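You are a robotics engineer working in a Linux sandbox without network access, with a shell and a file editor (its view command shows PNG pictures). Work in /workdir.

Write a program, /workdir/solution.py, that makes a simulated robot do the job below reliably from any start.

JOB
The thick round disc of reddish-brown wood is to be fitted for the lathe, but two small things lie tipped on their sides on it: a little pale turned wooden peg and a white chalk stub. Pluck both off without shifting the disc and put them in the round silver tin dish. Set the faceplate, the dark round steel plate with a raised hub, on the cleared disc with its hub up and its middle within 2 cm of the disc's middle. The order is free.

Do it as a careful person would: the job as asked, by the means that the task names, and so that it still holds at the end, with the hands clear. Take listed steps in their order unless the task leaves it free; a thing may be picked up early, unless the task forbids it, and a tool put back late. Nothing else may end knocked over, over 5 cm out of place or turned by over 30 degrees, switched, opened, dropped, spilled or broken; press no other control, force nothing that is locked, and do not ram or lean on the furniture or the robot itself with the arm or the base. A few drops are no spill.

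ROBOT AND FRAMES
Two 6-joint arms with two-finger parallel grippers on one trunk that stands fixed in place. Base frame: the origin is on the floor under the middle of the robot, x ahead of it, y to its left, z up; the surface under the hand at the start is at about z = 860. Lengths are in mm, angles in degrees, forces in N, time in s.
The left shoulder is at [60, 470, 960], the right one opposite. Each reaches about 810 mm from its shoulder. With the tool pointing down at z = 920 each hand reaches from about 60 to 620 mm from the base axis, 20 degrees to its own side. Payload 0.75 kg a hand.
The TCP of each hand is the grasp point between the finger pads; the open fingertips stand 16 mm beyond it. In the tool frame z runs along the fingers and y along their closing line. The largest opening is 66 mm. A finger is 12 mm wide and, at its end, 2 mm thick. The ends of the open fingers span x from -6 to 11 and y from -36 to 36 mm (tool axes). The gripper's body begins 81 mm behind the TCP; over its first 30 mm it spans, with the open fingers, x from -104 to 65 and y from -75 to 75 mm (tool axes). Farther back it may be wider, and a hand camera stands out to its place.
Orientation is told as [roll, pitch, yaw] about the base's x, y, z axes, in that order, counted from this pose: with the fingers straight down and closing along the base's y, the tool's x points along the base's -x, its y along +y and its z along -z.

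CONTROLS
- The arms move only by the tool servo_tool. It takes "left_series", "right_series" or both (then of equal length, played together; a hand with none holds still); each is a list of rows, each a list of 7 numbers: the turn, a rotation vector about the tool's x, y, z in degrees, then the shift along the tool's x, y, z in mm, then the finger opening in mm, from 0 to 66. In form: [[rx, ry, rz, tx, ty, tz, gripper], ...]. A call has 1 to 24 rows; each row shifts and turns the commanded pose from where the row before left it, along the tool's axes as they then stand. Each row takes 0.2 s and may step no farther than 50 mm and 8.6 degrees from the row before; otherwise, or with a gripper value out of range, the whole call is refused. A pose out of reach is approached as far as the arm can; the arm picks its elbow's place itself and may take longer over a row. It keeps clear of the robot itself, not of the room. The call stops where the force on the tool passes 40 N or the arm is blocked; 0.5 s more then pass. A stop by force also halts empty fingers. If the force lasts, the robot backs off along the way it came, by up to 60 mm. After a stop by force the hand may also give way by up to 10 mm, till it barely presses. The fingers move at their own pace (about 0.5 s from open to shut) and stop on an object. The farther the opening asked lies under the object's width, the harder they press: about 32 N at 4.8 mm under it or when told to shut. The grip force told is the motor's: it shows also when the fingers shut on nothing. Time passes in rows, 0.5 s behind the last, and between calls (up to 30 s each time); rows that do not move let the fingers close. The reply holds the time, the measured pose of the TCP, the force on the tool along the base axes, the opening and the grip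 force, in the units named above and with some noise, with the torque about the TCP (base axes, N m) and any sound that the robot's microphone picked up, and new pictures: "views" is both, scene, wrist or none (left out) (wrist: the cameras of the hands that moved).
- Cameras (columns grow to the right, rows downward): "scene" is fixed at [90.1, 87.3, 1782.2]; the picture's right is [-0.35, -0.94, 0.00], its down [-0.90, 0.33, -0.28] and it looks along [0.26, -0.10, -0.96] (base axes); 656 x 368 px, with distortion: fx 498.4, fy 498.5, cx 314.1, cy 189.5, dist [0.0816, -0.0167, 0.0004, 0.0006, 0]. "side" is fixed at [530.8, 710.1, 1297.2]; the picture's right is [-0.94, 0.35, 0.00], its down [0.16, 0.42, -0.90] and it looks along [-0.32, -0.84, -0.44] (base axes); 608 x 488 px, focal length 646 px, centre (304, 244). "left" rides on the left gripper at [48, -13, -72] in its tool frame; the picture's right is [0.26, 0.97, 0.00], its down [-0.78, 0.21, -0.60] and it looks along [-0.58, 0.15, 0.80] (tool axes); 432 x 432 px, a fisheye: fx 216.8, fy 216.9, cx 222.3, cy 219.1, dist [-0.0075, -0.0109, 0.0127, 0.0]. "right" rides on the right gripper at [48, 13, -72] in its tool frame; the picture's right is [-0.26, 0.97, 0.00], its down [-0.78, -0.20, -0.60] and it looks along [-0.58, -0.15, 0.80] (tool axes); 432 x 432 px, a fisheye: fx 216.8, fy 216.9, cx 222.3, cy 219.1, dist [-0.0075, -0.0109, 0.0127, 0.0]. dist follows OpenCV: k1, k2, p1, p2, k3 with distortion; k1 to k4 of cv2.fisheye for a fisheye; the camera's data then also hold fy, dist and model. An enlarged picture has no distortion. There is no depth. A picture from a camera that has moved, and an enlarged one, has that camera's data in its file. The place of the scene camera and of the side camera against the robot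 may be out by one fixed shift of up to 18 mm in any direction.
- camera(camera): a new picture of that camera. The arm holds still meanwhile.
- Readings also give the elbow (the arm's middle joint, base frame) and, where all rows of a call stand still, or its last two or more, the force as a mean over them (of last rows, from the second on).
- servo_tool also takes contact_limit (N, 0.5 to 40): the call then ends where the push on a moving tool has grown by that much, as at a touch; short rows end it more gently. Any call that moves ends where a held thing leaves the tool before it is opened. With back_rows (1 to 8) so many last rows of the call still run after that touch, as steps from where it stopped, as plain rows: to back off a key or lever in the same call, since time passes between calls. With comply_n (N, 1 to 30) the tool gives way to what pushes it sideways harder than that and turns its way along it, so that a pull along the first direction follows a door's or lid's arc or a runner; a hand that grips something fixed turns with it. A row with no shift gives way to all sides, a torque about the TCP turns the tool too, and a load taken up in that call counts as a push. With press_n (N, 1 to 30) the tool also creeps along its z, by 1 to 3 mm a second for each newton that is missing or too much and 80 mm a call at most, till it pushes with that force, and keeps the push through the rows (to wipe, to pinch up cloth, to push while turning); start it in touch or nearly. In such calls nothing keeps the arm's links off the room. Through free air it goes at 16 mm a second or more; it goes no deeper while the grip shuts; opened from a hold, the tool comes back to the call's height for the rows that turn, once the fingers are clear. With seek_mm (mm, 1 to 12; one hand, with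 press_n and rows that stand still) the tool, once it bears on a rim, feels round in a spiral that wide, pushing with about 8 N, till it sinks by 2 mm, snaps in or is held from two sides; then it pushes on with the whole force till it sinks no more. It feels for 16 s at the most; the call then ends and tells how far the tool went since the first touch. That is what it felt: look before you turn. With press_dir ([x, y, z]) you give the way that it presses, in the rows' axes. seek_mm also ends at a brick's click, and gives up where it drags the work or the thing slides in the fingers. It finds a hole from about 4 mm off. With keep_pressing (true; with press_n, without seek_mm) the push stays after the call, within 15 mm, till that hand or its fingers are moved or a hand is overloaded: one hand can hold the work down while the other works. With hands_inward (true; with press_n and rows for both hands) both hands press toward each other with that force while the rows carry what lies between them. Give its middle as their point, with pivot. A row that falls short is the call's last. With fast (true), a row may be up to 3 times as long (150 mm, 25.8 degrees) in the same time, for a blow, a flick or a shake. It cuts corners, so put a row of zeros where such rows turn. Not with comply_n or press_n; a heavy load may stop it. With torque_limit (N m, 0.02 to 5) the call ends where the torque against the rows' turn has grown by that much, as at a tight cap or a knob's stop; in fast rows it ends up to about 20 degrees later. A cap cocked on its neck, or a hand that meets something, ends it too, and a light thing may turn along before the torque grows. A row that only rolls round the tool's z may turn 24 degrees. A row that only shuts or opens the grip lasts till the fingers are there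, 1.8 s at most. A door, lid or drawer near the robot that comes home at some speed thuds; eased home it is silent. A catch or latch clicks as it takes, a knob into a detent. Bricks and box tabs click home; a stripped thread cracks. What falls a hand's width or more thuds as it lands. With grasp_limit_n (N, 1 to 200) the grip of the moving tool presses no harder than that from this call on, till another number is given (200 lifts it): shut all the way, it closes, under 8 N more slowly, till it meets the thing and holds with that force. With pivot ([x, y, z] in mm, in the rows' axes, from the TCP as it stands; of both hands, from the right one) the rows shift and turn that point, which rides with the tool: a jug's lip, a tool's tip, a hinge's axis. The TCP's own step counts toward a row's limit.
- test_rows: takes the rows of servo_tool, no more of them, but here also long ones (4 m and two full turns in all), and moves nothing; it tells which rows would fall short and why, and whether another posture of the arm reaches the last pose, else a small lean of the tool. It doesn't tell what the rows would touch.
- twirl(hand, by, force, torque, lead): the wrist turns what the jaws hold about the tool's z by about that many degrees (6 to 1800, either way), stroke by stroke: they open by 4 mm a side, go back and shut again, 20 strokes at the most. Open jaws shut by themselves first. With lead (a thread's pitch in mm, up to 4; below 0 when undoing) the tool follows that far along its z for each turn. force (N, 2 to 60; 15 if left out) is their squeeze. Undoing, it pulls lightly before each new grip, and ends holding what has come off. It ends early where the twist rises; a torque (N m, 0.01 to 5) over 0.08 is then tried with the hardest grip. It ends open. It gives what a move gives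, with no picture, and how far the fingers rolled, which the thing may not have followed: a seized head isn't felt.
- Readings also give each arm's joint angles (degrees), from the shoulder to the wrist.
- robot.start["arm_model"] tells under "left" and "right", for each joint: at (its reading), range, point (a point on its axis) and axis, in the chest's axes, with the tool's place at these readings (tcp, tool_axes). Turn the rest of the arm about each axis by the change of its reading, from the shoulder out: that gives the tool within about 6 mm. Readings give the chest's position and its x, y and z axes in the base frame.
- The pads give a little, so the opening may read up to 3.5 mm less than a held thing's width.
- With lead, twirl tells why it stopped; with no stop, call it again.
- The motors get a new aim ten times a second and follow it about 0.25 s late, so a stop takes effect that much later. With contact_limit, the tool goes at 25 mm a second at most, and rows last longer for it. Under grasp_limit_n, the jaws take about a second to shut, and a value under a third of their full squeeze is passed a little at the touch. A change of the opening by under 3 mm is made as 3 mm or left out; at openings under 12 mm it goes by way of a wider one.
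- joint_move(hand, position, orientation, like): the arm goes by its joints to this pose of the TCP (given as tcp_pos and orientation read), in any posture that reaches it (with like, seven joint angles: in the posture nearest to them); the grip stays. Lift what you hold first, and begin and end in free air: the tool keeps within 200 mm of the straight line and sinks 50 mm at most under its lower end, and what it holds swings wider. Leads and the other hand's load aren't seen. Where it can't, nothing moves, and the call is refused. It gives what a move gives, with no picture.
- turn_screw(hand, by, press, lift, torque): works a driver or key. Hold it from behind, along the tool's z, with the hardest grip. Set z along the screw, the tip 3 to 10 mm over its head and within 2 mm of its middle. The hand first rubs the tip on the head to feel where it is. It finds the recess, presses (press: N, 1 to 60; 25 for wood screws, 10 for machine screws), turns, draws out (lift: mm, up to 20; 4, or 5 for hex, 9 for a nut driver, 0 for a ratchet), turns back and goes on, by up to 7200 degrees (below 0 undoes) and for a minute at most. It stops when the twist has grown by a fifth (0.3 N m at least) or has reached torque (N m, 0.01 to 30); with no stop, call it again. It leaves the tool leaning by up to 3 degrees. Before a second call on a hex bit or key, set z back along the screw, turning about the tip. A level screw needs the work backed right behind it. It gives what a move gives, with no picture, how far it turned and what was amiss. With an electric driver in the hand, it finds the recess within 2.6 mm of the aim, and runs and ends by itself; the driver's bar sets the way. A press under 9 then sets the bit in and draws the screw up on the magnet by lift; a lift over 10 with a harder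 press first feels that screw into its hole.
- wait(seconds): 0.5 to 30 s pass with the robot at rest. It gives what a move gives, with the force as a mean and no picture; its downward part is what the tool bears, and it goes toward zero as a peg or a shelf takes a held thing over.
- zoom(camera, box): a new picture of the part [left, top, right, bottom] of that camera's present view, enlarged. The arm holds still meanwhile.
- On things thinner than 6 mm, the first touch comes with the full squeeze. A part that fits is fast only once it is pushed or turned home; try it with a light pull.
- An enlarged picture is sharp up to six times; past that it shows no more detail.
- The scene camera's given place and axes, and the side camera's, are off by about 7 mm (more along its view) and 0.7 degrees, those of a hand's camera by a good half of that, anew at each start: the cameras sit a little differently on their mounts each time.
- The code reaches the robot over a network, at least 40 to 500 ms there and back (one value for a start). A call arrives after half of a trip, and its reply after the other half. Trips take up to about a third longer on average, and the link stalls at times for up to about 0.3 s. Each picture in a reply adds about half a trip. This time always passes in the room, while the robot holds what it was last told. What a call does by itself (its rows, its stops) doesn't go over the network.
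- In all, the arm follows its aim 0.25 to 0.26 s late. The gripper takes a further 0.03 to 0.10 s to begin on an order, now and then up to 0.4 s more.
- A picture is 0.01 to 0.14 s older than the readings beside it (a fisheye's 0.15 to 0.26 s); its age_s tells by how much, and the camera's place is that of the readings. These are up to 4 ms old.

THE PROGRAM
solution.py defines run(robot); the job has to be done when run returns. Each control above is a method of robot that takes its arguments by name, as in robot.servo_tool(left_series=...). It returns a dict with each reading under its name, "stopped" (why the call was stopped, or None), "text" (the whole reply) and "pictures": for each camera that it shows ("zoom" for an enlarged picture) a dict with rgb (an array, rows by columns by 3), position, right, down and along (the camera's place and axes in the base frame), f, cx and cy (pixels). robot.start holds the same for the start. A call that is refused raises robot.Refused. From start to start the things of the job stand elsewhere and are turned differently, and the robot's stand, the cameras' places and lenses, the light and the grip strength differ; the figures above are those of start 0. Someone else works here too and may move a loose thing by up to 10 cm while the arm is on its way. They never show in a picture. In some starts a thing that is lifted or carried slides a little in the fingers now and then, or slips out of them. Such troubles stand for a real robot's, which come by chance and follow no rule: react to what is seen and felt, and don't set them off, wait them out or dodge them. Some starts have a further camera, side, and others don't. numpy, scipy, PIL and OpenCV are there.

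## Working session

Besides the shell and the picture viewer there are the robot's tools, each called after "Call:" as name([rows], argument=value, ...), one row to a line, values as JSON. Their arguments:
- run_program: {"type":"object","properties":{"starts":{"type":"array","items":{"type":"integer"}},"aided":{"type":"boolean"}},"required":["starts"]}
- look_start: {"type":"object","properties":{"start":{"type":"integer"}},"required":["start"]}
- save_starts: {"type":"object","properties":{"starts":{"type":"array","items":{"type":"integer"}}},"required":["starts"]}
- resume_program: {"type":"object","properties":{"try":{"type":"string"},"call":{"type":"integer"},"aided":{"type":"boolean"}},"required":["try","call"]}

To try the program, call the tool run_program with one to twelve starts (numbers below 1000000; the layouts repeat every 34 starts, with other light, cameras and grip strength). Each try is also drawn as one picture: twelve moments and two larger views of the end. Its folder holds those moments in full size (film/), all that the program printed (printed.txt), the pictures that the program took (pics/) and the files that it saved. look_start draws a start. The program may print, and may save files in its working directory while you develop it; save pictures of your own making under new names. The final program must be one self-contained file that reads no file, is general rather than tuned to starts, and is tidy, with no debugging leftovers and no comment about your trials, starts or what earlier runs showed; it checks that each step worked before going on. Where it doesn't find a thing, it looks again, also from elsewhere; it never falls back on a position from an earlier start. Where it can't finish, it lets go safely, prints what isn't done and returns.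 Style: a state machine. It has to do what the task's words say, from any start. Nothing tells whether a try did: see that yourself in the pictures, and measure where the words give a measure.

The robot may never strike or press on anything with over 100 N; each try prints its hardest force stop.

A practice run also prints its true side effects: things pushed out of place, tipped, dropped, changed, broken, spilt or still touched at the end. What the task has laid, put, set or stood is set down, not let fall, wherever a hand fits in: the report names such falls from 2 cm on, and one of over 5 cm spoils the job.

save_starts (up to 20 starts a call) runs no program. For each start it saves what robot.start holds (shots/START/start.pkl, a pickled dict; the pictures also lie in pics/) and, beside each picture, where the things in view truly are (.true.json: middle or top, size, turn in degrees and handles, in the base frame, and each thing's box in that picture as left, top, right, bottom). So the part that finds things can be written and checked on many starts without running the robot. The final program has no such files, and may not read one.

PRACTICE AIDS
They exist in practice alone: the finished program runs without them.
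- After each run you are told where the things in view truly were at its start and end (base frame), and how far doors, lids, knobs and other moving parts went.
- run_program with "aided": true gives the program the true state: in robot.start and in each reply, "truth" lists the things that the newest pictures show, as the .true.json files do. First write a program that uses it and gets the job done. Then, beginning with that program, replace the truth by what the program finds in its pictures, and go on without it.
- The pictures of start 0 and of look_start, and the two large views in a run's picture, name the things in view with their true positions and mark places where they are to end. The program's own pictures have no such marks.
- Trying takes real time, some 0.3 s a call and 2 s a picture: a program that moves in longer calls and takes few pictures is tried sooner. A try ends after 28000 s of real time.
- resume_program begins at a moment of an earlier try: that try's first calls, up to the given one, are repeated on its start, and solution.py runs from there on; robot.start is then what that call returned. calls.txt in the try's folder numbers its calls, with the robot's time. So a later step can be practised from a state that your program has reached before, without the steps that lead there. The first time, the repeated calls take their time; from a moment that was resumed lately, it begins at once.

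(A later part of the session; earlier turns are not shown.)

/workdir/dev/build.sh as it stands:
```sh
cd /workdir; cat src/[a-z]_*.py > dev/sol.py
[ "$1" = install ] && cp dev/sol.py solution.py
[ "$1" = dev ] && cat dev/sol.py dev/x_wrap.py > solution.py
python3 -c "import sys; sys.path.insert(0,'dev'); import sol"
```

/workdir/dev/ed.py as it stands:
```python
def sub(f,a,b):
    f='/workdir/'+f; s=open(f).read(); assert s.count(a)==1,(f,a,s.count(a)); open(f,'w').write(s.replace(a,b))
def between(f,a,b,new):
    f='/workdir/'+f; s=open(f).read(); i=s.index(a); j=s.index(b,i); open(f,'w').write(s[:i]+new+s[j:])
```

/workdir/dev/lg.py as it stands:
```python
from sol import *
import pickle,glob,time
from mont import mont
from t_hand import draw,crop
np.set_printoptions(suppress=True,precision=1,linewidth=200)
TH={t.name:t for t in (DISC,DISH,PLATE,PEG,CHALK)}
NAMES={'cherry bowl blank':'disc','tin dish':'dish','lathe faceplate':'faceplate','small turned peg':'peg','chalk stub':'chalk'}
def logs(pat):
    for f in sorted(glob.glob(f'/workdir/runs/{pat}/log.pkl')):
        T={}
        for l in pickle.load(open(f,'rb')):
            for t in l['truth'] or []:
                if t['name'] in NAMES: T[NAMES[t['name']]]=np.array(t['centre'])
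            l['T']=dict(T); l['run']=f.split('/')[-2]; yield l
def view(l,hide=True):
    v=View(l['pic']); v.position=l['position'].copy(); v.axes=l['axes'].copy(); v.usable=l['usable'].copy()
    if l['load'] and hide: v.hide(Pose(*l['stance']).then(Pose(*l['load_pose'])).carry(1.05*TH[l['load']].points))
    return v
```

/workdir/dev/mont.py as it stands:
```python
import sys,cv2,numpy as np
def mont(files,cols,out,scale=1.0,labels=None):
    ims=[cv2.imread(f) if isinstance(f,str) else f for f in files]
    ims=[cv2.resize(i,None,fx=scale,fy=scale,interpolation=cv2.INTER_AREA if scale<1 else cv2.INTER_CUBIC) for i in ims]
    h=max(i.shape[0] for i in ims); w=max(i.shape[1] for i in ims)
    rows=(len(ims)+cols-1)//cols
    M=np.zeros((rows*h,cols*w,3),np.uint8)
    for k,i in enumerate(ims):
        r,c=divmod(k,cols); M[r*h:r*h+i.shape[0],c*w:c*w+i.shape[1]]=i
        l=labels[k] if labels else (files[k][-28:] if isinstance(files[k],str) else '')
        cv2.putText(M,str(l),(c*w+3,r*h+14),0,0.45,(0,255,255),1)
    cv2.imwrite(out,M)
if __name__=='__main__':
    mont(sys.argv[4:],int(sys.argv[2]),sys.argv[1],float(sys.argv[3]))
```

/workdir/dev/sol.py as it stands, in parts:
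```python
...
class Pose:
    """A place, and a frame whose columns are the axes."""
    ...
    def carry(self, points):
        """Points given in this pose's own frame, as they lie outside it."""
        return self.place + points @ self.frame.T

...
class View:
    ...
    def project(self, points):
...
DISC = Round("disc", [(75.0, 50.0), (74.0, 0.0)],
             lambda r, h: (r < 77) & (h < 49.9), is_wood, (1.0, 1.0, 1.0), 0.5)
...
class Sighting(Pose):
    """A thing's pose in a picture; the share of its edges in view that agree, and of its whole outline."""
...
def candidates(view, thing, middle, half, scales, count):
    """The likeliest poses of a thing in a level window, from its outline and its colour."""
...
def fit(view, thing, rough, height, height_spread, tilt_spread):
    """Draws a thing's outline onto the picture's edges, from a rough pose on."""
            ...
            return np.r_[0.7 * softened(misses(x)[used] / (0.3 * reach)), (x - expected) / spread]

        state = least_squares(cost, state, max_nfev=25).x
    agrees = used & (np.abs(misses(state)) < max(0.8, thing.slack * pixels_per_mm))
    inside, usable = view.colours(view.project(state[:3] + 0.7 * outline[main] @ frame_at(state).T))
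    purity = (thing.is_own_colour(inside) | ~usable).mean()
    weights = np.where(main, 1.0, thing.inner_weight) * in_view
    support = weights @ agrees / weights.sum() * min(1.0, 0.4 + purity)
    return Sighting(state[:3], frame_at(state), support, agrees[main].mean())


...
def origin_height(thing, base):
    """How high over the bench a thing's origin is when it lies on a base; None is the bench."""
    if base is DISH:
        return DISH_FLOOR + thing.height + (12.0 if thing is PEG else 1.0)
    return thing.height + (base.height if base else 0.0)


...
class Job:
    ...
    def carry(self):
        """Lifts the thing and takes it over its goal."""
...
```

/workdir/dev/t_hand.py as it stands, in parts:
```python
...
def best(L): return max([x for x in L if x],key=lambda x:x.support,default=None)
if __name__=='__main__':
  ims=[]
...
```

Call:
run_program(starts=[13,14,15,16,17,18,19,20,21,22,23,24], aided=true)

```text
start 13: the program ran to its end; ended at 128 s after 80 calls; force stops 0; side effects: none; picture: runs/013_start13/film.png
truly, at the start (base frame, mm): small turned peg middle [400.0, 49.0, 922.0], turned -90.0 degrees; tin dish middle [399.0, -198.0, 878.0], turned -158.0 degrees; chalk stub middle [335.0, 50.0, 920.0], turned -90.0 degrees; lathe faceplate middle [354.0, 202.0, 874.0], turned 71.0 degrees; cherry bowl blank middle [370.0, 50.0, 885.0], turned -90.0 degrees; maple blank middle [600.0, -30.0, 880.0], turned 2.0 degrees; cherry blank middle [605.0, -105.0, 880.0], turned -3.0 degrees; pencil middle [600.0, -180.0, 864.0], turned -5.0 degrees; speed dial middle [532.0, 444.0, 967.0], turned to 0.0 degrees (shut 0.0, open 270.0)
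truly, at the end (base frame, mm): small turned peg middle [407.0, -205.0, 888.0], turned -87.0 degrees; tin dish middle [399.0, -198.0, 878.0], turned -158.0 degrees; chalk stub middle [385.0, -199.0, 874.0], turned -79.0 degrees; lathe faceplate middle [371.0, 48.0, 924.0], turned 30.0 degrees; cherry bowl blank middle [370.0, 50.0, 885.0], turned -90.0 degrees; speed dial middle [532.0, 444.0, 967.0], turned to 0.0 degrees (shut 0.0, open 270.0); lathe switch middle [537.0, 492.0, 965.0], turned to -16.0 degrees (shut -16.0, open 16.0); clump of shavings before the tailstock middle [558.0, 628.0, 869.0], turned -90.0 degrees; tailstock screw handwheel middle [649.0, 560.0, 1129.0], turned to -0.0 degrees (shut 0.0, open 360.0); caliper slider middle [556.0, -391.0, 864.0], slid to -0.0 (shut 0.0, open 120.0); sliding caliper middle [564.0, -330.0, 863.0], turned 90.0 degrees; tailstock middle [655.0, 667.0, 1068.0], slid to 0.0 (shut 0.0, open 200.0); half-inch copper pipe middle [615.0, -345.0, 868.0], turned -89.0 degrees
truly, parts that move: speed dial turns from 0 (shut) to 270 (open) degrees: 0 at the start, 0 to 0 on the way, 0 at the end; caliper slider slides from 0 (shut) to 120 (open) mm: -0 at the start, -0 to -0 on the way, -0 at the end; lathe switch turns from -16 (shut) to 16 (open) degrees: -16 at the start, -16 to -16 on the way, -16 at the end; tailstock screw handwheel turns from 0 (shut) to 360 (open) degrees: -0 at the start, -0 to -0 on the way, -0 at the end; tailstock slides from 0 (shut) to 200 (open) mm: 0 at the start, 0 to 0 on the way, 0 at the end; tool rest base lever turns from 0 (shut) to 60 (open) degrees: -0 at the start, -0 to -0 on the way, -0 at the end
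In state confirm: the faceplate is not seen where it was expected

start 14: the program ran to its end; ended at 176 s after 85 calls; force stops 0; side effects: none; picture: runs/013_start14/film.png
truly, at the start (base frame, mm): small turned peg middle [400.0, 49.0, 922.0], turned -90.0 degrees; tin dish middle [311.0, -200.0, 878.0], turned -97.0 degrees; chalk stub middle [335.0, 50.0, 920.0], turned -90.0 degrees; lathe faceplate middle [358.0, 351.0, 874.0], turned 40.0 degrees; cherry bowl blank middle [370.0, 50.0, 885.0], turned -90.0 degrees; maple blank middle [600.0, -30.0, 880.0], turned 2.0 degrees; cherry blank middle [605.0, -105.0, 880.0], turned -3.0 degrees; speed dial middle [532.0, 444.0, 967.0], turned to 0.0 degrees (shut 0.0, open 270.0); pencil middle [600.0, -180.0, 864.0], turned -5.0 degrees; lathe switch middle [538.0, 491.0, 965.0], turned to -16.0 degrees (shut -16.0, open 16.0)
truly, at the end (base frame, mm): small turned peg middle [321.0, -203.0, 888.0], turned -76.0 degrees; tin dish middle [311.0, -199.0, 878.0], turned -98.0 degrees; chalk stub middle [296.0, -204.0, 874.0], turned -82.0 degrees; lathe faceplate middle [372.0, 47.0, 924.0], turned -9.0 degrees; cherry bowl blank middle [370.0, 50.0, 885.0], turned -90.0 degrees; speed dial middle [532.0, 444.0, 967.0], turned to 0.0 degrees (shut 0.0, open 270.0); lathe switch middle [538.0, 491.0, 965.0], turned to -16.0 degrees (shut -16.0, open 16.0); caliper slider middle [555.0, -391.0, 864.0], slid to -0.0 (shut 0.0, open 120.0); tailstock screw handwheel middle [650.0, 560.0, 1129.0], turned to -0.0 degrees (shut 0.0, open 360.0); clump of shavings before the tailstock middle [558.0, 628.0, 869.0], turned -90.0 degrees; sliding caliper middle [564.0, -330.0, 863.0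], turned 90.0 degrees; tool rest base lever middle [554.0, 789.0, 1000.0], turned to -0.0 degrees (shut 0.0, open 60.0); tailstock middle [655.0, 666.0, 1068.0], slid to 0.0 (shut 0.0, open 200.0); clump of shavings on the lathe bed by the tailstoc middle [619.0, 759.0, 1014.0], turned -90.0 degrees; half-inch copper pipe middle [615.0, -345.0, 868.0], turned -89.0 degrees
truly, parts that move: speed dial turns from 0 (shut) to 270 (open) degrees: 0 at the start, 0 to 0 on the way, 0 at the end; lathe switch turns from -16 (shut) to 16 (open) degrees: -16 at the start, -16 to -16 on the way, -16 at the end; caliper slider slides from 0 (shut) to 120 (open) mm: -0 at the start, -0 to -0 on the way, -0 at the end; tailstock screw handwheel turns from 0 (shut) to 360 (open) degrees: -0 at the start, -0 to -0 on the way, -0 at the end; tool rest base lever turns from 0 (shut) to 60 (open) degrees: -0 at the start, -0 to -0 on the way, -0 at the end; tailstock slides from 0 (shut) to 200 (open) mm: 0 at the start, 0 to 0 on the way, 0 at the end; tool rest post lever turns from 0 (shut) to 70 (open) degrees: 0 at the start, 0 to 0 on the way, 0 at the end
In state reach: the faceplate has moved

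start 15: the program ran to its end; ended at 205 s after 103 calls; force stops 0; side effects: none; picture: runs/013_start15/film.png
truly, at the start (base frame, mm): small turned peg middle [400.0, -1.0, 922.0], turned -90.0 degrees; tin dish middle [275.0, -230.0, 878.0], turned -108.0 degrees; chalk stub middle [335.0, 0.0, 920.0], turned -90.0 degrees; lathe faceplate middle [419.0, 140.0, 874.0], turned 156.0 degrees; cherry bowl blank middle [370.0, 0.0, 885.0], turned -90.0 degrees; cherry blank middle [605.0, -155.0, 880.0], turned -3.0 degrees; pencil middle [600.0, -230.0, 864.0], turned -5.0 degrees; maple blank middle [600.0, -80.0, 880.0], turned 2.0 degrees; sliding caliper middle [564.0, -380.0, 863.0], turned 90.0 degrees; caliper slider middle [556.0, -441.0, 864.0], slid to -0.0 (shut 0.0, open 120.0); speed dial middle [532.0, 394.0, 967.0], turned to 0.0 degrees (shut 0.0, open 270.0); half-inch copper pipe middle [615.0, -395.0, 868.0], turned -89.0 degrees; spindle gouge middle [711.0, 137.0, 877.0], turned -1.0 degrees
truly, at the end (base frame, mm): small turned peg middle [281.0, -237.0, 888.0], turned -95.0 degrees; tin dish middle [275.0, -230.0, 878.0], turned -108.0 degrees; chalk stub middle [260.0, -231.0, 874.0], turned -84.0 degrees; lathe faceplate middle [371.0, -2.0, 924.0], turned 90.0 degrees; cherry bowl blank middle [370.0, 0.0, 885.0], turned -90.0 degrees; lathe switch middle [537.0, 442.0, 965.0], turned to -16.0 degrees (shut -16.0, open 16.0); speed dial middle [532.0, 394.0, 967.0], turned to 0.0 degrees (shut 0.0, open 270.0); caliper slider middle [556.0, -441.0, 864.0], slid to -0.0 (shut 0.0, open 120.0); clump of shavings before the tailstock middle [558.0, 578.0, 869.0], turned -90.0 degrees; sliding caliper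 middle [564.0, -380.0, 863.0], turned 90.0 degrees; tool rest base lever middle [554.0, 739.0, 1000.0], turned to -0.0 degrees (shut 0.0, open 60.0); tailstock screw handwheel middle [649.0, 510.0, 1129.0], turned to -0.0 degrees (shut 0.0, open 360.0); tool rest post lever middle [587.0, 726.0, 1060.0], turned to 0.0 degrees (shut 0.0, open 70.0); tailstock middle [655.0, 617.0, 1068.0], slid to 0.0 (shut 0.0, open 200.0); clump of shavings on the lathe bed by the tailstoc middle [619.0, 709.0, 1014.0], turned -90.0 degrees; tool rest middle [601.0, 754.0, 1104.0], turned to -0.0 degrees (shut -60.0, open 60.0)
truly, parts that move: caliper slider slides from 0 (shut) to 120 (open) mm: -0 at the start, -0 to -0 on the way, -0 at the end; speed dial turns from 0 (shut) to 270 (open) degrees: 0 at the start, 0 to 0 on the way, 0 at the end; lathe switch turns from -16 (shut) to 16 (open) degrees: -16 at the start, -16 to -16 on the way, -16 at the end; tool rest base lever turns from 0 (shut) to 60 (open) degrees: -0 at the start, -0 to -0 on the way, -0 at the end; tailstock screw handwheel turns from 0 (shut) to 360 (open) degrees: -0 at the start, -0 to -0 on the way, -0 at the end; tool rest post lever turns from 0 (shut) to 70 (open) degrees: 0 at the start, 0 to 0 on the way, 0 at the end; tailstock slides from 0 (shut) to 200 (open) mm: 0 at the start, 0 to 0 on the way, 0 at the end; tool rest turns from -60 (shut) to 60 (open) degrees: -0 at the start, -0 to -0 on the way, -0 at the end
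In state reach: the faceplate has moved
In state carry: stopped in row 7 (left hand): the held thing left the tool; the commanded pose is now the measured one

start 16: the program ran to its end; ended at 165 s after 78 calls; force stops 0; side effects: none; picture: runs/013_start16/film.png
truly, at the start (base frame, mm): small turned peg middle [400.0, -1.0, 922.0], turned -90.0 degrees; tin dish middle [431.0, -175.0, 878.0], turned 12.0 degrees; chalk stub middle [335.0, 0.0, 920.0], turned -90.0 degrees; lathe faceplate middle [332.0, 136.0, 874.0], turned 161.0 degrees; cherry bowl blank middle [370.0, 0.0, 885.0], turned -90.0 degrees; speed dial middle [532.0, 394.0, 967.0], turned to 0.0 degrees (shut 0.0, open 270.0); lathe switch middle [538.0, 441.0, 965.0], turned to -16.0 degrees (shut -16.0, open 16.0); maple blank middle [600.0, -80.0, 880.0], turned 2.0 degrees; cherry blank middle [605.0, -155.0, 880.0], turned -3.0 degrees; pencil middle [600.0, -230.0, 864.0], turned -5.0 degrees; spindle gouge middle [711.0, 137.0, 877.0], turned -1.0 degrees; parting tool middle [711.0, 69.0, 877.0], turned 1.0 degrees
truly, at the end (base frame, mm): small turned peg middle [439.0, -181.0, 888.0], turned -82.0 degrees; tin dish middle [431.0, -175.0, 878.0], turned 12.0 degrees; chalk stub middle [414.0, -179.0, 874.0], turned -84.0 degrees; lathe faceplate middle [369.0, -1.0, 924.0], turned 121.0 degrees; cherry bowl blank middle [370.0, 0.0, 885.0], turned -90.0 degrees; caliper slider middle [555.0, -441.0, 864.0], slid to -0.0 (shut 0.0, open 120.0); sliding caliper middle [564.0, -380.0, 863.0], turned 90.0 degrees; half-inch copper pipe middle [615.0, -395.0, 868.0], turned -89.0 degrees
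truly, parts that move: speed dial turns from 0 (shut) to 270 (open) degrees: 0 at the start, 0 to 0 on the way, 0 at the end; lathe switch turns from -16 (shut) to 16 (open) degrees: -16 at the start, -16 to -16 on the way, -16 at the end; caliper slider slides from 0 (shut) to 120 (open) mm: -0 at the start, -0 to -0 on the way, -0 at the end; tool rest base lever turns from 0 (shut) to 60 (open) degrees: -0 at the start, -0 to -0 on the way, -0 at the end; tool rest post lever turns from 0 (shut) to 70 (open) degrees: 0 at the start, 0 to 0 on the way, 0 at the end; tool rest turns from -60 (shut) to 60 (open) degrees: -0 at the start, -0 to -0 on the way, -0 at the end; tool rest base slides from 0 (shut) to 30 (open) mm: 0 at the start, 0 to 0 on the way, 0 at the end; tailstock screw handwheel turns from 0 (shut) to 360 (open) degrees: -0 at the start, -0 to -0 on the way, -0 at the end

start 17: the program ran to its end; ended at 153 s after 78 calls; force stops 0; side effects: none; picture: runs/013_start17/film.png
truly, at the start (base frame, mm): small turned peg middle [400.0, -51.0, 922.0], turned -90.0 degrees; tin dish middle [321.0, -217.0, 878.0], turned 84.0 degrees; chalk stub middle [335.0, -50.0, 920.0], turned -90.0 degrees; lathe faceplate middle [299.0, 189.0, 874.0], turned -118.0 degrees; cherry bowl blank middle [370.0, -50.0, 885.0], turned -90.0 degrees; speed dial middle [532.0, 344.0, 967.0], turned to 0.0 degrees (shut 0.0, open 270.0); maple blank middle [600.0, -130.0, 880.0], turned 2.0 degrees; cherry blank middle [605.0, -205.0, 880.0], turned -3.0 degrees; pencil middle [600.0, -280.0, 864.0], turned -5.0 degrees; lathe switch middle [537.0, 392.0, 965.0], turned to -16.0 degrees (shut -16.0, open 16.0)
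truly, at the end (base frame, mm): small turned peg middle [329.0, -223.0, 888.0], turned -91.0 degrees; tin dish middle [321.0, -217.0, 878.0], turned 84.0 degrees; chalk stub middle [305.0, -217.0, 874.0], turned -86.0 degrees; lathe faceplate middle [370.0, -52.0, 924.0], turned -165.0 degrees; cherry bowl blank middle [370.0, -50.0, 885.0], turned -90.0 degrees; lathe switch middle [537.0, 392.0, 965.0], turned to -16.0 degrees (shut -16.0, open 16.0); speed dial middle [532.0, 344.0, 967.0], turned to 0.0 degrees (shut 0.0, open 270.0); tool rest base lever middle [554.0, 689.0, 1000.0], turned to -0.0 degrees (shut 0.0, open 60.0); tool rest post lever middle [587.0, 676.0, 1060.0], turned to 0.0 degrees (shut 0.0, open 70.0); clump of shavings before the tailstock middle [558.0, 528.0, 869.0], turned -90.0 degrees; caliper slider middle [556.0, -491.0, 864.0], slid to -0.0 (shut 0.0, open 120.0); sliding caliper middle [564.0, -430.0, 863.0], turned 90.0 degrees; tool rest middle [601.0, 704.0, 1104.0], turned to -0.0 degrees (shut -60.0, open 60.0); clump of shavings on the lathe bed by the tailstoc middle [619.0, 659.0, 1014.0], turned -90.0 degrees; tailstock middle [655.0, 567.0, 1068.0], slid to 0.0 (shut 0.0, open 200.0); half-inch copper pipe middle [615.0, -445.0, 868.0], turned -89.0 degrees
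truly, parts that move: speed dial turns from 0 (shut) to 270 (open) degrees: 0 at the start, 0 to 0 on the way, 0 at the end; lathe switch turns from -16 (shut) to 16 (open) degrees: -16 at the start, -16 to -16 on the way, -16 at the end; tool rest base lever turns from 0 (shut) to 60 (open) degrees: -0 at the start, -0 to -0 on the way, -0 at the end; tool rest post lever turns from 0 (shut) to 70 (open) degrees: 0 at the start, 0 to 0 on the way, 0 at the end; tailstock screw handwheel turns from 0 (shut) to 360 (open) degrees: -0 at the start, -0 to -0 on the way, -0 at the end; tool rest turns from -60 (shut) to 60 (open) degrees: -0 at the start, -0 to -0 on the way, -0 at the end; tailstock slides from 0 (shut) to 200 (open) mm: 0 at the start, 0 to 0 on the way, 0 at the end; tool rest base slides from 0 (shut) to 30 (open) mm: 0 at the start, 0 to 0 on the way, 0 at the end

start 18: the program ran to its end; ended at 133 s after 78 calls; force stops 0; side effects: none; picture: runs/013_start18/film.png
truly, at the start (base frame, mm): small turned peg middle [400.0, -1.0, 922.0], turned -90.0 degrees; tin dish middle [385.0, -241.0, 878.0], turned -84.0 degrees; chalk stub middle [335.0, 0.0, 920.0], turned -90.0 degrees; lathe faceplate middle [346.0, 266.0, 874.0], turned -14.0 degrees; cherry bowl blank middle [370.0, 0.0, 885.0], turned -90.0 degrees; maple blank middle [600.0, -80.0, 880.0], turned 2.0 degrees; cherry blank middle [605.0, -155.0, 880.0], turned -3.0 degrees; pencil middle [600.0, -230.0, 864.0], turned -5.0 degrees; speed dial middle [532.0, 394.0, 967.0], turned to 0.0 degrees (shut 0.0, open 270.0); lathe switch middle [537.0, 442.0, 965.0], turned to -16.0 degrees (shut -16.0, open 16.0)
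truly, at the end (base frame, mm): small turned peg middle [392.0, -249.0, 888.0], turned -98.0 degrees; tin dish middle [385.0, -241.0, 878.0], turned -84.0 degrees; chalk stub middle [371.0, -242.0, 874.0], turned -85.0 degrees; lathe faceplate middle [370.0, 0.0, 924.0], turned -58.0 degrees; cherry bowl blank middle [370.0, 0.0, 885.0], turned -90.0 degrees; lathe switch middle [537.0, 442.0, 965.0], turned to -16.0 degrees (shut -16.0, open 16.0); speed dial middle [532.0, 394.0, 967.0], turned to 0.0 degrees (shut 0.0, open 270.0); caliper slider middle [556.0, -441.0, 864.0], slid to -0.0 (shut 0.0, open 120.0); clump of shavings before the tailstock middle [558.0, 578.0, 869.0], turned -90.0 degrees; sliding caliper middle [564.0, -380.0, 863.0], turned 90.0 degrees; tool rest base lever middle [554.0, 739.0, 1000.0], turned to -0.0 degrees (shut 0.0, open 60.0); tailstock screw handwheel middle [649.0, 510.0, 1129.0], turned to -0.0 degrees (shut 0.0, open 360.0); tailstock middle [655.0, 617.0, 1068.0], slid to 0.0 (shut 0.0, open 200.0); clump of shavings on the lathe bed by the tailstoc middle [619.0, 709.0, 1014.0], turned -90.0 degrees; half-inch copper pipe middle [615.0, -395.0, 868.0], turned -89.0 degrees; tool rest base middle [628.0, 759.0, 1029.0], slid to 0.0 (shut 0.0, open 30.0)
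truly, parts that move: speed dial turns from 0 (shut) to 270 (open) degrees: 0 at the start, 0 to 0 on the way, 0 at the end; lathe switch turns from -16 (shut) to 16 (open) degrees: -16 at the start, -16 to -16 on the way, -16 at the end; caliper slider slides from 0 (shut) to 120 (open) mm: -0 at the start, -0 to -0 on the way, -0 at the end; tool rest base lever turns from 0 (shut) to 60 (open) degrees: -0 at the start, -0 to -0 on the way, -0 at the end; tailstock screw handwheel turns from 0 (shut) to 360 (open) degrees: -0 at the start, -0 to -0 on the way, -0 at the end; tailstock slides from 0 (shut) to 200 (open) mm: 0 at the start, 0 to 0 on the way, 0 at the end; tool rest base slides from 0 (shut) to 30 (open) mm: 0 at the start, 0 to 0 on the way, 0 at the end; tool rest post lever turns from 0 (shut) to 70 (open) degrees: 0 at the start, 0 to 0 on the way, 0 at the end

start 19: the program ran to its end; ended at 130 s after 79 calls; force stops 0; side effects: none; picture: runs/013_start19/film.png
truly, at the start (base frame, mm): small turned peg middle [400.0, -1.0, 922.0], turned -90.0 degrees; tin dish middle [293.0, -206.0, 878.0], turned 53.0 degrees; chalk stub middle [335.0, 0.0, 920.0], turned -90.0 degrees; lathe faceplate middle [432.0, 306.0, 874.0], turned 82.0 degrees; cherry bowl blank middle [370.0, 0.0, 885.0], turned -90.0 degrees; speed dial middle [532.0, 394.0, 967.0], turned to 0.0 degrees (shut 0.0, open 270.0); lathe switch middle [538.0, 441.0, 965.0], turned to -16.0 degrees (shut -16.0, open 16.0); maple blank middle [600.0, -80.0, 880.0], turned 2.0 degrees; cherry blank middle [605.0, -155.0, 880.0], turned -3.0 degrees; pencil middle [600.0, -230.0, 864.0], turned -5.0 degrees; spindle gouge middle [711.0, 137.0,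 877.0], turned -1.0 degrees; parting tool middle [711.0, 69.0, 877.0], turned 1.0 degrees
truly, at the end (base frame, mm): small turned peg middle [301.0, -212.0, 888.0], turned -84.0 degrees; tin dish middle [293.0, -206.0, 878.0], turned 53.0 degrees; chalk stub middle [278.0, -208.0, 874.0], turned -79.0 degrees; lathe faceplate middle [370.0, -3.0, 924.0], turned 49.0 degrees; cherry bowl blank middle [370.0, 0.0, 885.0], turned -90.0 degrees; lathe switch middle [538.0, 441.0, 965.0], turned to -16.0 degrees (shut -16.0, open 16.0); speed dial middle [532.0, 394.0, 967.0], turned to 0.0 degrees (shut 0.0, open 270.0); clump of shavings before the tailstock middle [558.0, 578.0, 869.0], turned -90.0 degrees; caliper slider middle [555.0, -441.0, 864.0], slid to -0.0 (shut 0.0, open 120.0); tool rest base lever middle [554.0, 739.0, 1000.0], turned to -0.0 degrees (shut 0.0, open 60.0); sliding caliper middle [564.0, -380.0, 863.0], turned 90.0 degrees; tailstock screw handwheel middle [650.0, 510.0, 1129.0], turned to -0.0 degrees (shut 0.0, open 360.0); tool rest post lever middle [587.0, 726.0, 1060.0], turned to 0.0 degrees (shut 0.0, open 70.0); tailstock middle [655.0, 616.0, 1068.0], slid to 0.0 (shut 0.0, open 200.0); clump of shavings on the lathe bed by the tailstoc middle [619.0, 709.0, 1014.0], turned -90.0 degrees; tool rest middle [601.0, 754.0, 1104.0], turned to -0.0 degrees (shut -60.0, open 60.0)
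truly, parts that move: speed dial turns from 0 (shut) to 270 (open) degrees: 0 at the start, 0 to 0 on the way, 0 at the end; lathe switch turns from -16 (shut) to 16 (open) degrees: -16 at the start, -16 to -16 on the way, -16 at the end; tool rest base lever turns from 0 (shut) to 60 (open) degrees: -0 at the start, -0 to -0 on the way, -0 at the end; tailstock screw handwheel turns from 0 (shut) to 360 (open) degrees: -0 at the start, -0 to -0 on the way, -0 at the end; tool rest post lever turns from 0 (shut) to 70 (open) degrees: 0 at the start, 0 to 0 on the way, 0 at the end; tailstock slides from 0 (shut) to 200 (open) mm: 0 at the start, 0 to 0 on the way, 0 at the end; tool rest turns from -60 (shut) to 60 (open) degrees: -0 at the start, -0 to -0 on the way, -0 at the end; tailstock lever turns from 0 (shut) to 60 (open) degrees: -0 at the start, -0 to -0 on the way, -0 at the end

start 20: the program ran to its end; ended at 163 s after 94 calls; force stops 0; side effects: none; picture: runs/013_start20/film.png
truly, at the start (base frame, mm): small turned peg middle [400.0, -1.0, 922.0], turned -90.0 degrees; tin dish middle [423.0, -169.0, 878.0], turned -76.0 degrees; chalk stub middle [335.0, 0.0, 920.0], turned -90.0 degrees; lathe faceplate middle [377.0, 159.0, 874.0], turned -89.0 degrees; cherry bowl blank middle [370.0, 0.0, 885.0], turned -90.0 degrees; cherry blank middle [605.0, -155.0, 880.0], turned -3.0 degrees; maple blank middle [600.0, -80.0, 880.0], turned 2.0 degrees; pencil middle [600.0, -230.0, 864.0], turned -5.0 degrees; sliding caliper middle [564.0, -380.0, 863.0], turned 90.0 degrees; speed dial middle [532.0, 394.0, 967.0], turned to 0.0 degrees (shut 0.0, open 270.0); caliper slider middle [555.0, -441.0, 864.0], slid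 to -0.0 (shut 0.0, open 120.0); half-inch copper pipe middle [615.0, -395.0, 868.0], turned -89.0 degrees; lathe switch middle [538.0, 441.0, 965.0], turned to -16.0 degrees (shut -16.0, open 16.0); spindle gouge middle [711.0, 137.0, 877.0], turned -1.0 degrees
truly, at the end (base frame, mm): small turned peg middle [422.0, -178.0, 888.0], turned -136.0 degrees; tin dish middle [423.0, -169.0, 878.0], turned -75.0 degrees; chalk stub middle [407.0, -159.0, 874.0], turned -139.0 degrees; lathe faceplate middle [371.0, 0.0, 924.0], turned -129.0 degrees; cherry bowl blank middle [370.0, 0.0, 885.0], turned -90.0 degrees; lathe switch middle [538.0, 441.0, 965.0], turned to -16.0 degrees (shut -16.0, open 16.0); speed dial middle [532.0, 394.0, 967.0], turned to 0.0 degrees (shut 0.0, open 270.0); caliper slider middle [555.0, -441.0, 864.0], slid to -0.0 (shut 0.0, open 120.0); sliding caliper middle [564.0, -380.0, 863.0], turned 90.0 degrees; tailstock screw handwheel middle [650.0, 510.0, 1129.0], turned to -0.0 degrees (shut 0.0, open 360.0); tool rest base lever middle [554.0, 739.0, 1000.0], turned to -0.0 degrees (shut 0.0, open 60.0); tool rest post lever middle [587.0, 726.0, 1060.0], turned to 0.0 degrees (shut 0.0, open 70.0); tailstock middle [655.0, 616.0, 1068.0], slid to 0.0 (shut 0.0, open 200.0); clump of shavings on the lathe bed by the tailstoc middle [619.0, 709.0, 1014.0], turned -90.0 degrees; tool rest middle [601.0, 754.0, 1104.0], turned to -0.0 degrees (shut -60.0, open 60.0); half-inch copper pipe middle [615.0, -395.0, 868.0], turned -89.0 degrees
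truly, parts that move: speed dial turns from 0 (shut) to 270 (open) degrees: 0 at the start, 0 to 0 on the way, 0 at the end; caliper slider slides from 0 (shut) to 120 (open) mm: -0 at the start, -0 to -0 on the way, -0 at the end; lathe switch turns from -16 (shut) to 16 (open) degrees: -16 at the start, -16 to -16 on the way, -16 at the end; tailstock screw handwheel turns from 0 (shut) to 360 (open) degrees: -0 at the start, -0 to -0 on the way, -0 at the end; tool rest base lever turns from 0 (shut) to 60 (open) degrees: -0 at the start, -0 to -0 on the way, -0 at the end; tool rest post lever turns from 0 (shut) to 70 (open) degrees: 0 at the start, 0 to 0 on the way, 0 at the end; tailstock slides from 0 (shut) to 200 (open) mm: 0 at the start, 0 to 0 on the way, 0 at the end; tool rest turns from -60 (shut) to 60 (open) degrees: -0 at the start, -0 to -0 on the way, -0 at the end
In state carry: the dish is not seen where it was expected
In state confirm: the faceplate is not seen where it was expected

start 21: the program ran to its end; ended at 137 s after 84 calls; force stops 0; side effects: none; picture: runs/013_start21/film.png
truly, at the start (base frame, mm): small turned peg middle [450.0, 49.0, 922.0], turned -90.0 degrees; tin dish middle [390.0, -264.0, 878.0], turned -94.0 degrees; chalk stub middle [385.0, 50.0, 920.0], turned -90.0 degrees; lathe faceplate middle [429.0, 209.0, 874.0], turned -170.0 degrees; cherry bowl blank middle [420.0, 50.0, 885.0], turned -90.0 degrees; cherry blank middle [655.0, -105.0, 880.0], turned -3.0 degrees; maple blank middle [650.0, -30.0, 880.0], turned 2.0 degrees; pencil middle [650.0, -180.0, 864.0], turned -5.0 degrees
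truly, at the end (base frame, mm): small turned peg middle [399.0, -270.0, 888.0], turned -85.0 degrees; tin dish middle [390.0, -264.0, 878.0], turned -94.0 degrees; chalk stub middle [375.0, -268.0, 874.0], turned -83.0 degrees; lathe faceplate middle [422.0, 49.0, 924.0], turned 150.0 degrees; cherry bowl blank middle [420.0, 50.0, 885.0], turned -90.0 degrees; caliper slider middle [605.0, -391.0, 864.0], slid to -0.0 (shut 0.0, open 120.0); sliding caliper middle [614.0, -330.0, 863.0], turned 90.0 degrees
truly, parts that move: caliper slider slides from 0 (shut) to 120 (open) mm: -0 at the start, -0 to -0 on the way, -0 at the end; tailstock screw handwheel turns from 0 (shut) to 360 (open) degrees: -0 at the start, -0 to -0 on the way, -0 at the end; tool rest base lever turns from 0 (shut) to 60 (open) degrees: -0 at the start, -0 to -0 on the way, -0 at the end; speed dial turns from 0 (shut) to 270 (open) degrees: 0 at the start, 0 to 0 on the way, 0 at the end; lathe switch turns from -16 (shut) to 16 (open) degrees: -16 at the start, -16 to -16 on the way, -16 at the end
In state reach: the faceplate has moved

start 22: the program ran to its end; ended at 130 s after 78 calls; force stops 0; side effects: none; picture: runs/013_start22/film.png
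truly, at the start (base frame, mm): small turned peg middle [400.0, -1.0, 922.0], turned -90.0 degrees; tin dish middle [374.0, -265.0, 878.0], turned 179.0 degrees; chalk stub middle [335.0, 0.0, 920.0], turned -90.0 degrees; lathe faceplate middle [341.0, 201.0, 874.0], turned 117.0 degrees; cherry bowl blank middle [370.0, 0.0, 885.0], turned -90.0 degrees; maple blank middle [600.0, -80.0, 880.0], turned 2.0 degrees; speed dial middle [532.0, 394.0, 967.0], turned to 0.0 degrees (shut 0.0, open 270.0); cherry blank middle [605.0, -155.0, 880.0], turned -3.0 degrees; pencil middle [600.0, -230.0, 864.0], turned -5.0 degrees
truly, at the end (base frame, mm): small turned peg middle [380.0, -272.0, 888.0], turned -87.0 degrees; tin dish middle [374.0, -265.0, 878.0], turned 179.0 degrees; chalk stub middle [357.0, -268.0, 874.0], turned -84.0 degrees; lathe faceplate middle [371.0, 1.0, 924.0], turned 78.0 degrees; cherry bowl blank middle [370.0, 0.0, 885.0], turned -90.0 degrees; caliper slider middle [555.0, -441.0, 864.0], slid to -0.0 (shut 0.0, open 120.0); sliding caliper middle [564.0, -380.0, 863.0], turned 90.0 degrees; half-inch copper pipe middle [615.0, -395.0, 868.0], turned -89.0 degrees
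truly, parts that move: speed dial turns from 0 (shut) to 270 (open) degrees: 0 at the start, 0 to 0 on the way, 0 at the end; caliper slider slides from 0 (shut) to 120 (open) mm: -0 at the start, -0 to -0 on the way, -0 at the end; lathe switch turns from -16 (shut) to 16 (open) degrees: -16 at the start, -16 to -16 on the way, -16 at the end; tool rest base lever turns from 0 (shut) to 60 (open) degrees: -0 at the start, -0 to -0 on the way, -0 at the end; tailstock screw handwheel turns from 0 (shut) to 360 (open) degrees: -0 at the start, -0 to -0 on the way, -0 at the end; tool rest post lever turns from 0 (shut) to 70 (open) degrees: 0 at the start, 0 to 0 on the way, 0 at the end; tailstock slides from 0 (shut) to 200 (open) mm: 0 at the start, 0 to 0 on the way, 0 at the end

start 23: the program ran to its end; ended at 158 s after 78 calls; force stops 0; side effects: none; picture: runs/013_start23/film.png
truly, at the start (base frame, mm): small turned peg middle [400.0, -1.0, 922.0], turned -90.0 degrees; tin dish middle [431.0, -159.0, 878.0], turned -113.0 degrees; chalk stub middle [335.0, 0.0, 920.0], turned -90.0 degrees; lathe faceplate middle [269.0, 285.0, 874.0], turned -114.0 degrees; cherry bowl blank middle [370.0, 0.0, 885.0], turned -90.0 degrees; maple blank middle [600.0, -80.0, 880.0], turned 2.0 degrees; cherry blank middle [605.0, -155.0, 880.0], turned -3.0 degrees; speed dial middle [532.0, 394.0, 967.0], turned to 0.0 degrees (shut 0.0, open 270.0); pencil middle [600.0, -230.0, 864.0], turned -5.0 degrees
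truly, at the end (base frame, mm): small turned peg middle [438.0, -166.0, 888.0], turned -89.0 degrees; tin dish middle [430.0, -159.0, 878.0], turned -112.0 degrees; chalk stub middle [413.0, -161.0, 874.0], turned -87.0 degrees; lathe faceplate middle [370.0, -1.0, 924.0], turned -156.0 degrees; cherry bowl blank middle [370.0, 0.0, 885.0], turned -90.0 degrees; speed dial middle [532.0, 394.0, 967.0], turned to 0.0 degrees (shut 0.0, open 270.0); caliper slider middle [555.0, -441.0, 864.0], slid to -0.0 (shut 0.0, open 120.0); sliding caliper middle [564.0, -380.0, 863.0], turned 90.0 degrees; half-inch copper pipe middle [615.0, -395.0, 868.0], turned -89.0 degrees
truly, parts that move: speed dial turns from 0 (shut) to 270 (open) degrees: 0 at the start, 0 to 0 on the way, 0 at the end; caliper slider slides from 0 (shut) to 120 (open) mm: -0 at the start, -0 to -0 on the way, -0 at the end; lathe switch turns from -16 (shut) to 16 (open) degrees: -16 at the start, -16 to -16 on the way, -16 at the end; tool rest base lever turns from 0 (shut) to 60 (open) degrees: -0 at the start, -0 to -0 on the way, -0 at the end; tailstock screw handwheel turns from 0 (shut) to 360 (open) degrees: -0 at the start, -0 to -0 on the way, -0 at the end; tool rest post lever turns from 0 (shut) to 70 (open) degrees: 0 at the start, 0 to 0 on the way, 0 at the end; tailstock slides from 0 (shut) to 200 (open) mm: 0 at the start, 0 to 0 on the way, 0 at the end; tool rest turns from -60 (shut) to 60 (open) degrees: -0 at the start, -0 to -0 on the way, -0 at the end

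start 24: the program ran to its end; ended at 134 s after 78 calls; force stops 0; side effects: none; picture: runs/013_start24/film.png
truly, at the start (base frame, mm): small turned peg middle [400.0, -1.0, 922.0], turned -90.0 degrees; tin dish middle [335.0, -236.0, 878.0], turned -140.0 degrees; chalk stub middle [335.0, 0.0, 920.0], turned -90.0 degrees; lathe faceplate middle [354.0, 194.0, 874.0], turned 54.0 degrees; cherry bowl blank middle [370.0, 0.0, 885.0], turned -90.0 degrees; speed dial middle [532.0, 394.0, 967.0], turned to 0.0 degrees (shut 0.0, open 270.0); maple blank middle [600.0, -80.0, 880.0], turned 2.0 degrees; cherry blank middle [605.0, -155.0, 880.0], turned -3.0 degrees; pencil middle [600.0, -230.0, 864.0], turned -5.0 degrees
truly, at the end (base frame, mm): small turned peg middle [343.0, -241.0, 888.0], turned -83.0 degrees; tin dish middle [335.0, -236.0, 878.0], turned -140.0 degrees; chalk stub middle [319.0, -242.0, 874.0], turned -88.0 degrees; lathe faceplate middle [370.0, -2.0, 924.0], turned 18.0 degrees; cherry bowl blank middle [370.0, 0.0, 885.0], turned -90.0 degrees; lathe switch middle [538.0, 441.0, 965.0], turned to -16.0 degrees (shut -16.0, open 16.0); speed dial middle [532.0, 394.0, 967.0], turned to 0.0 degrees (shut 0.0, open 270.0); caliper slider middle [555.0, -441.0, 864.0], slid to -0.0 (shut 0.0, open 120.0); clump of shavings before the tailstock middle [558.0, 578.0, 869.0], turned -90.0 degrees; sliding caliper middle [564.0, -380.0, 863.0], turned 90.0 degrees; tool rest base lever middle [554.0, 739.0, 1000.0], turned to -0.0 degrees (shut 0.0, open 60.0); tailstock screw handwheel middle [650.0, 510.0, 1129.0], turned to -0.0 degrees (shut 0.0, open 360.0); tailstock middle [655.0, 616.0, 1068.0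], slid to 0.0 (shut 0.0, open 200.0); half-inch copper pipe middle [615.0, -395.0, 868.0], turned -89.0 degrees; clump of shavings before the tool rest middle [545.0, 788.0, 868.0], turned -90.0 degrees
truly, parts that move: speed dial turns from 0 (shut) to 270 (open) degrees: 0 at the start, 0 to 0 on the way, 0 at the end; caliper slider slides from 0 (shut) to 120 (open) mm: -0 at the start, -0 to -0 on the way, -0 at the end; lathe switch turns from -16 (shut) to 16 (open) degrees: -16 at the start, -16 to -16 on the way, -16 at the end; tool rest base lever turns from 0 (shut) to 60 (open) degrees: -0 at the start, -0 to -0 on the way, -0 at the end; tailstock screw handwheel turns from 0 (shut) to 360 (open) degrees: -0 at the start, -0 to -0 on the way, -0 at the end; tailstock slides from 0 (shut) to 200 (open) mm: 0 at the start, 0 to 0 on the way, 0 at the end; tool rest post lever turns from 0 (shut) to 70 (open) degrees: 0 at the start, 0 to 0 on the way, 0 at the end
```

```bash
cd /workdir && cp dev/sol.py dev/sol_v1.py && sh dev/build.sh install; python3 dev/stats.py '012_*' '013_*'; grep -h TRUE runs/013_*/trace.txt | grep -v 'peg\|chalk'
```

```text
012_start1 reach:faceplate 63 MISS faceplate
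012_start4 carry:faceplate !! In state carry: stopped in row 7 (left hand): the held thing left the tool; the commanded pose is now the measured one
013_start13 confirm:faceplate 76 MISS faceplate on disc
013_start13 confirm:faceplate !! In state confirm: the faceplate is not seen where it was expected
013_start14 reach:faceplate !! In state reach: the faceplate has moved
013_start15 reach:faceplate !! In state reach: the faceplate has moved
013_start15 carry:faceplate !! In state carry: stopped in row 7 (left hand): the held thing left the tool; the commanded pose is now the measured one
013_start20 carry:chalk 21 MISS dish
013_start20 carry:chalk !! In state carry: the dish is not seen where it was expected
013_start20 confirm:faceplate 83 MISS faceplate on disc
013_start20 confirm:faceplate !! In state confirm: the faceplate is not seen where it was expected
013_start20 search:faceplate 87 MISS faceplate on disc
013_start20 search:faceplate 87 MISS faceplate
013_start20 search:faceplate 90 MISS faceplate on disc
013_start20 search:faceplate 90 MISS faceplate
013_start21 reach:faceplate !! In state reach: the faceplate has moved
MISSV lower:chalk 16 min [-1.5 -1.5 -1.3  0.7  0.7  5.5] max [1.2 1.  0.7 3.8 3.6 8.3]
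MISSV lower:faceplate 16 min [ -2.1  -0.7  -4.    0.7 -21.7   2. ] max [ 1.1  3.2 -2.4 13.6 -0.7 14.2]
MISSV lower:peg 16 min [-1.7 -2.1 -2.5  1.3  0.1  5.6] max [1.2 1.4 0.7 4.7 3.5 8.1]
MISSV reach:chalk 16 min [ -1.   -1.5  -2.   -8.7 -15.4   0.2] max [1.7 1.2 2.1 3.9 4.7 7.4]
MISSV reach:faceplate 18 min [ -2.1  -1.3  -2.  -11.3  -2.9   1.1] max [ 1.9  2.1  2.3  0.9 10.3  8. ]
MISSV reach:peg 17 min [ -2.2  -1.4  -2.3 -17.9 -23.8  -3.8] max [1.5 1.  2.5 3.9 2.6 5.9]
OFF chalk max xy 14.1 z -22.8 -21.0
OFF faceplate max xy 3.0 z 6.6 7.2
OFF peg max xy 11.4 z -8.3 -3.8
carry:chalk dish                       n= 16 sup min 0.88 (start22) med 0.94 seen min 0.60
carry:faceplate disc                   n= 16 sup min 0.88 (start1) med 0.98 seen min 0.40
carry:peg dish                         n= 16 sup min 0.78 (start24) med 0.99 seen min 0.29
confirm:chalk chalk on dish            n= 16 sup min 0.67 (start20) med 0.79 seen min 0.67
confirm:chalk dish                     n= 16 sup min 0.78 (start8) med 0.88 seen min 0.83
confirm:faceplate disc                 n= 16 sup min 0.82 (start1) med 0.94 seen min 0.82
confirm:faceplate faceplate on disc    n= 14 sup min 0.66 (start22) med 0.78 seen min 0.52
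confirm:peg dish                       n= 16 sup min 0.72 (start14) med 0.81 seen min 0.78
confirm:peg peg on dish                n= 16 sup min 0.87 (start8) med 0.93 seen min 0.87
find:chalk chalk on disc               n= 16 sup min 0.84 (start16) med 0.88 seen min 0.84
find:chalk disc                        n= 32 sup min 0.86 (start1) med 0.93 seen min 0.86
find:chalk peg on disc                 n= 16 sup min 0.83 (start22) med 0.91 seen min 0.83
find:faceplate faceplate               n= 21 sup min 0.74 (start22) med 0.89 seen min 0.88
find:peg disc                          n= 16 sup min 0.88 (start1) med 0.96 seen min 0.88
find:peg peg on disc                   n= 16 sup min 0.82 (start8) med 0.92 seen min 0.82
lower:chalk dish                       n= 32 sup min 0.88 (start15) med 0.92 seen min 0.56
lower:faceplate disc                   n= 32 sup min 0.85 (start1) med 0.95 seen min 0.42
lower:peg dish                         n= 32 sup min 0.78 (start14) med 0.95 seen min 0.26
reach:chalk chalk on disc              n= 48 sup min 0.87 (start20) med 0.90 seen min 0.87
reach:chalk disc                       n= 48 sup min 0.77 (start21) med 0.95 seen min 0.60
reach:faceplate faceplate              n= 56 sup min 0.64 (start22) med 0.88 seen min 0.62
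reach:peg disc                         n= 48 sup min 0.76 (start21) med 0.90 seen min 0.38
reach:peg peg on disc                  n= 48 sup min 0.68 (start3) med 0.87 seen min 0.68
search:chalk dish                      n=  1 sup min 0.74 (start20) med 0.74 seen min 0.64
search:faceplate disc                  n=  4 sup min 0.86 (start20) med 0.96 seen min 0.69
search:faceplate faceplate             n=  2 sup min 0.90 (start15) med 0.92 seen min 0.92
search:faceplate faceplate on disc     n=  2 sup min 0.69 (start13) med 0.76 seen min 0.67
  TRUE faceplate [358. 351. 874.] -> [355. 347. 874.] 40.0
  TRUE faceplate [355. 347. 874.] -> [306. 277. 874.] 37.0
  TRUE faceplate [419. 140. 874.] -> [428. 234. 874.] 158.0
  TRUE faceplate [429. 235. 874.] -> [429. 231. 874.] 154.0
  TRUE faceplate [429. 209. 874.] -> [425. 213. 874.] -170.0
  TRUE faceplate [425. 213. 874.] -> [370. 273. 874.] -171.0
```

```bash
cd /workdir/dev && cat > dbg.py <<'EOF'
from lg import *
import sol,inspect
src=inspect.getsource(sol.fit).replace("    return Sighting(","    DBG.update(locals())\n    return Sighting(")
DBG={}; sol.DBG=DBG; exec(src,sol.__dict__); fit=sol.fit
def pick(run,call): return [l for l in logs(run) if l['call']==call][0]
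def show(v,th,s,k=4,h=42):
    d=dict(DBG); im=cv2.resize(np.ascontiguousarray(v.rgb[...,::-1].astype(np.uint8)),None,fx=k,fy=k,interpolation=cv2.INTER_CUBIC)
    px=v.project(s.carry(d['outline']))
    for p,a,iv in zip((px+.5)*k-.5,d['agrees'],d['in_view']):
        if iv: cv2.circle(im,(int(round(p[0])),int(round(p[1]))),1,(0,255,0) if a else (0,0,255),-1)
    h=int(np.ptp(px,axis=0).max()/2+8); c=(px.min(0)+px.max(0))/2
    return cv2.resize(cv2.getRectSubPix(im,(2*h*k,2*h*k),tuple((c*k).tolist())),(380,380)),f"{s.support:.2f}/{s.seen:.2f} pur {d['purity']:.2f}"
if __name__=='__main__':
    ims=[];lab=[]
    for run,call,n,base in (('013_start13',76,'faceplate',DISC),('013_start20',83,'faceplate',DISC),('013_start20',87,'faceplate',DISC),('013_start22',75,'faceplate',DISC),('012_start1',63,'faceplate',None),('013_start22',59,'faceplate',None),('013_start22',57,'faceplate',None),('013_start20',21,'dish',None)):
        l=min(logs(run),key=lambda l:abs(l['call']-call)); v=view(l); th=TH[n]
        m=np.r_[l['known'][n][0][:2],l['bench']+origin_height(th,base)]
        C=[Pose(m)]+candidates(v,th,m,60,np.arange(.85,1.16,.03),2)
        F=[(fit(v,th,q,m[2],4,1.5),q) for q in C]; F=[f for f in F if f[0]]
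        q=max(F,key=lambda f:f[0].support)[1]; s=fit(v,th,q,m[2],4,1.5)
        im,t=show(v,th,s); ims.append(im); lab.append(run[9:]+' '+t)
    mont(ims,4,'m.png',1,labels=lab)
EOF
python3 dbg.py
```

```text
Traceback (most recent call last):
  File "/workdir/dev/dbg.py", line 20, in <module>
    q=max(F,key=lambda f:f[0].support)[1]; s=fit(v,th,q,m[2],4,1.5)
      ~~~^^^^^^^^^^^^^^^^^^^^^^^^^^^^^
ValueError: max() iterable argument is empty
```

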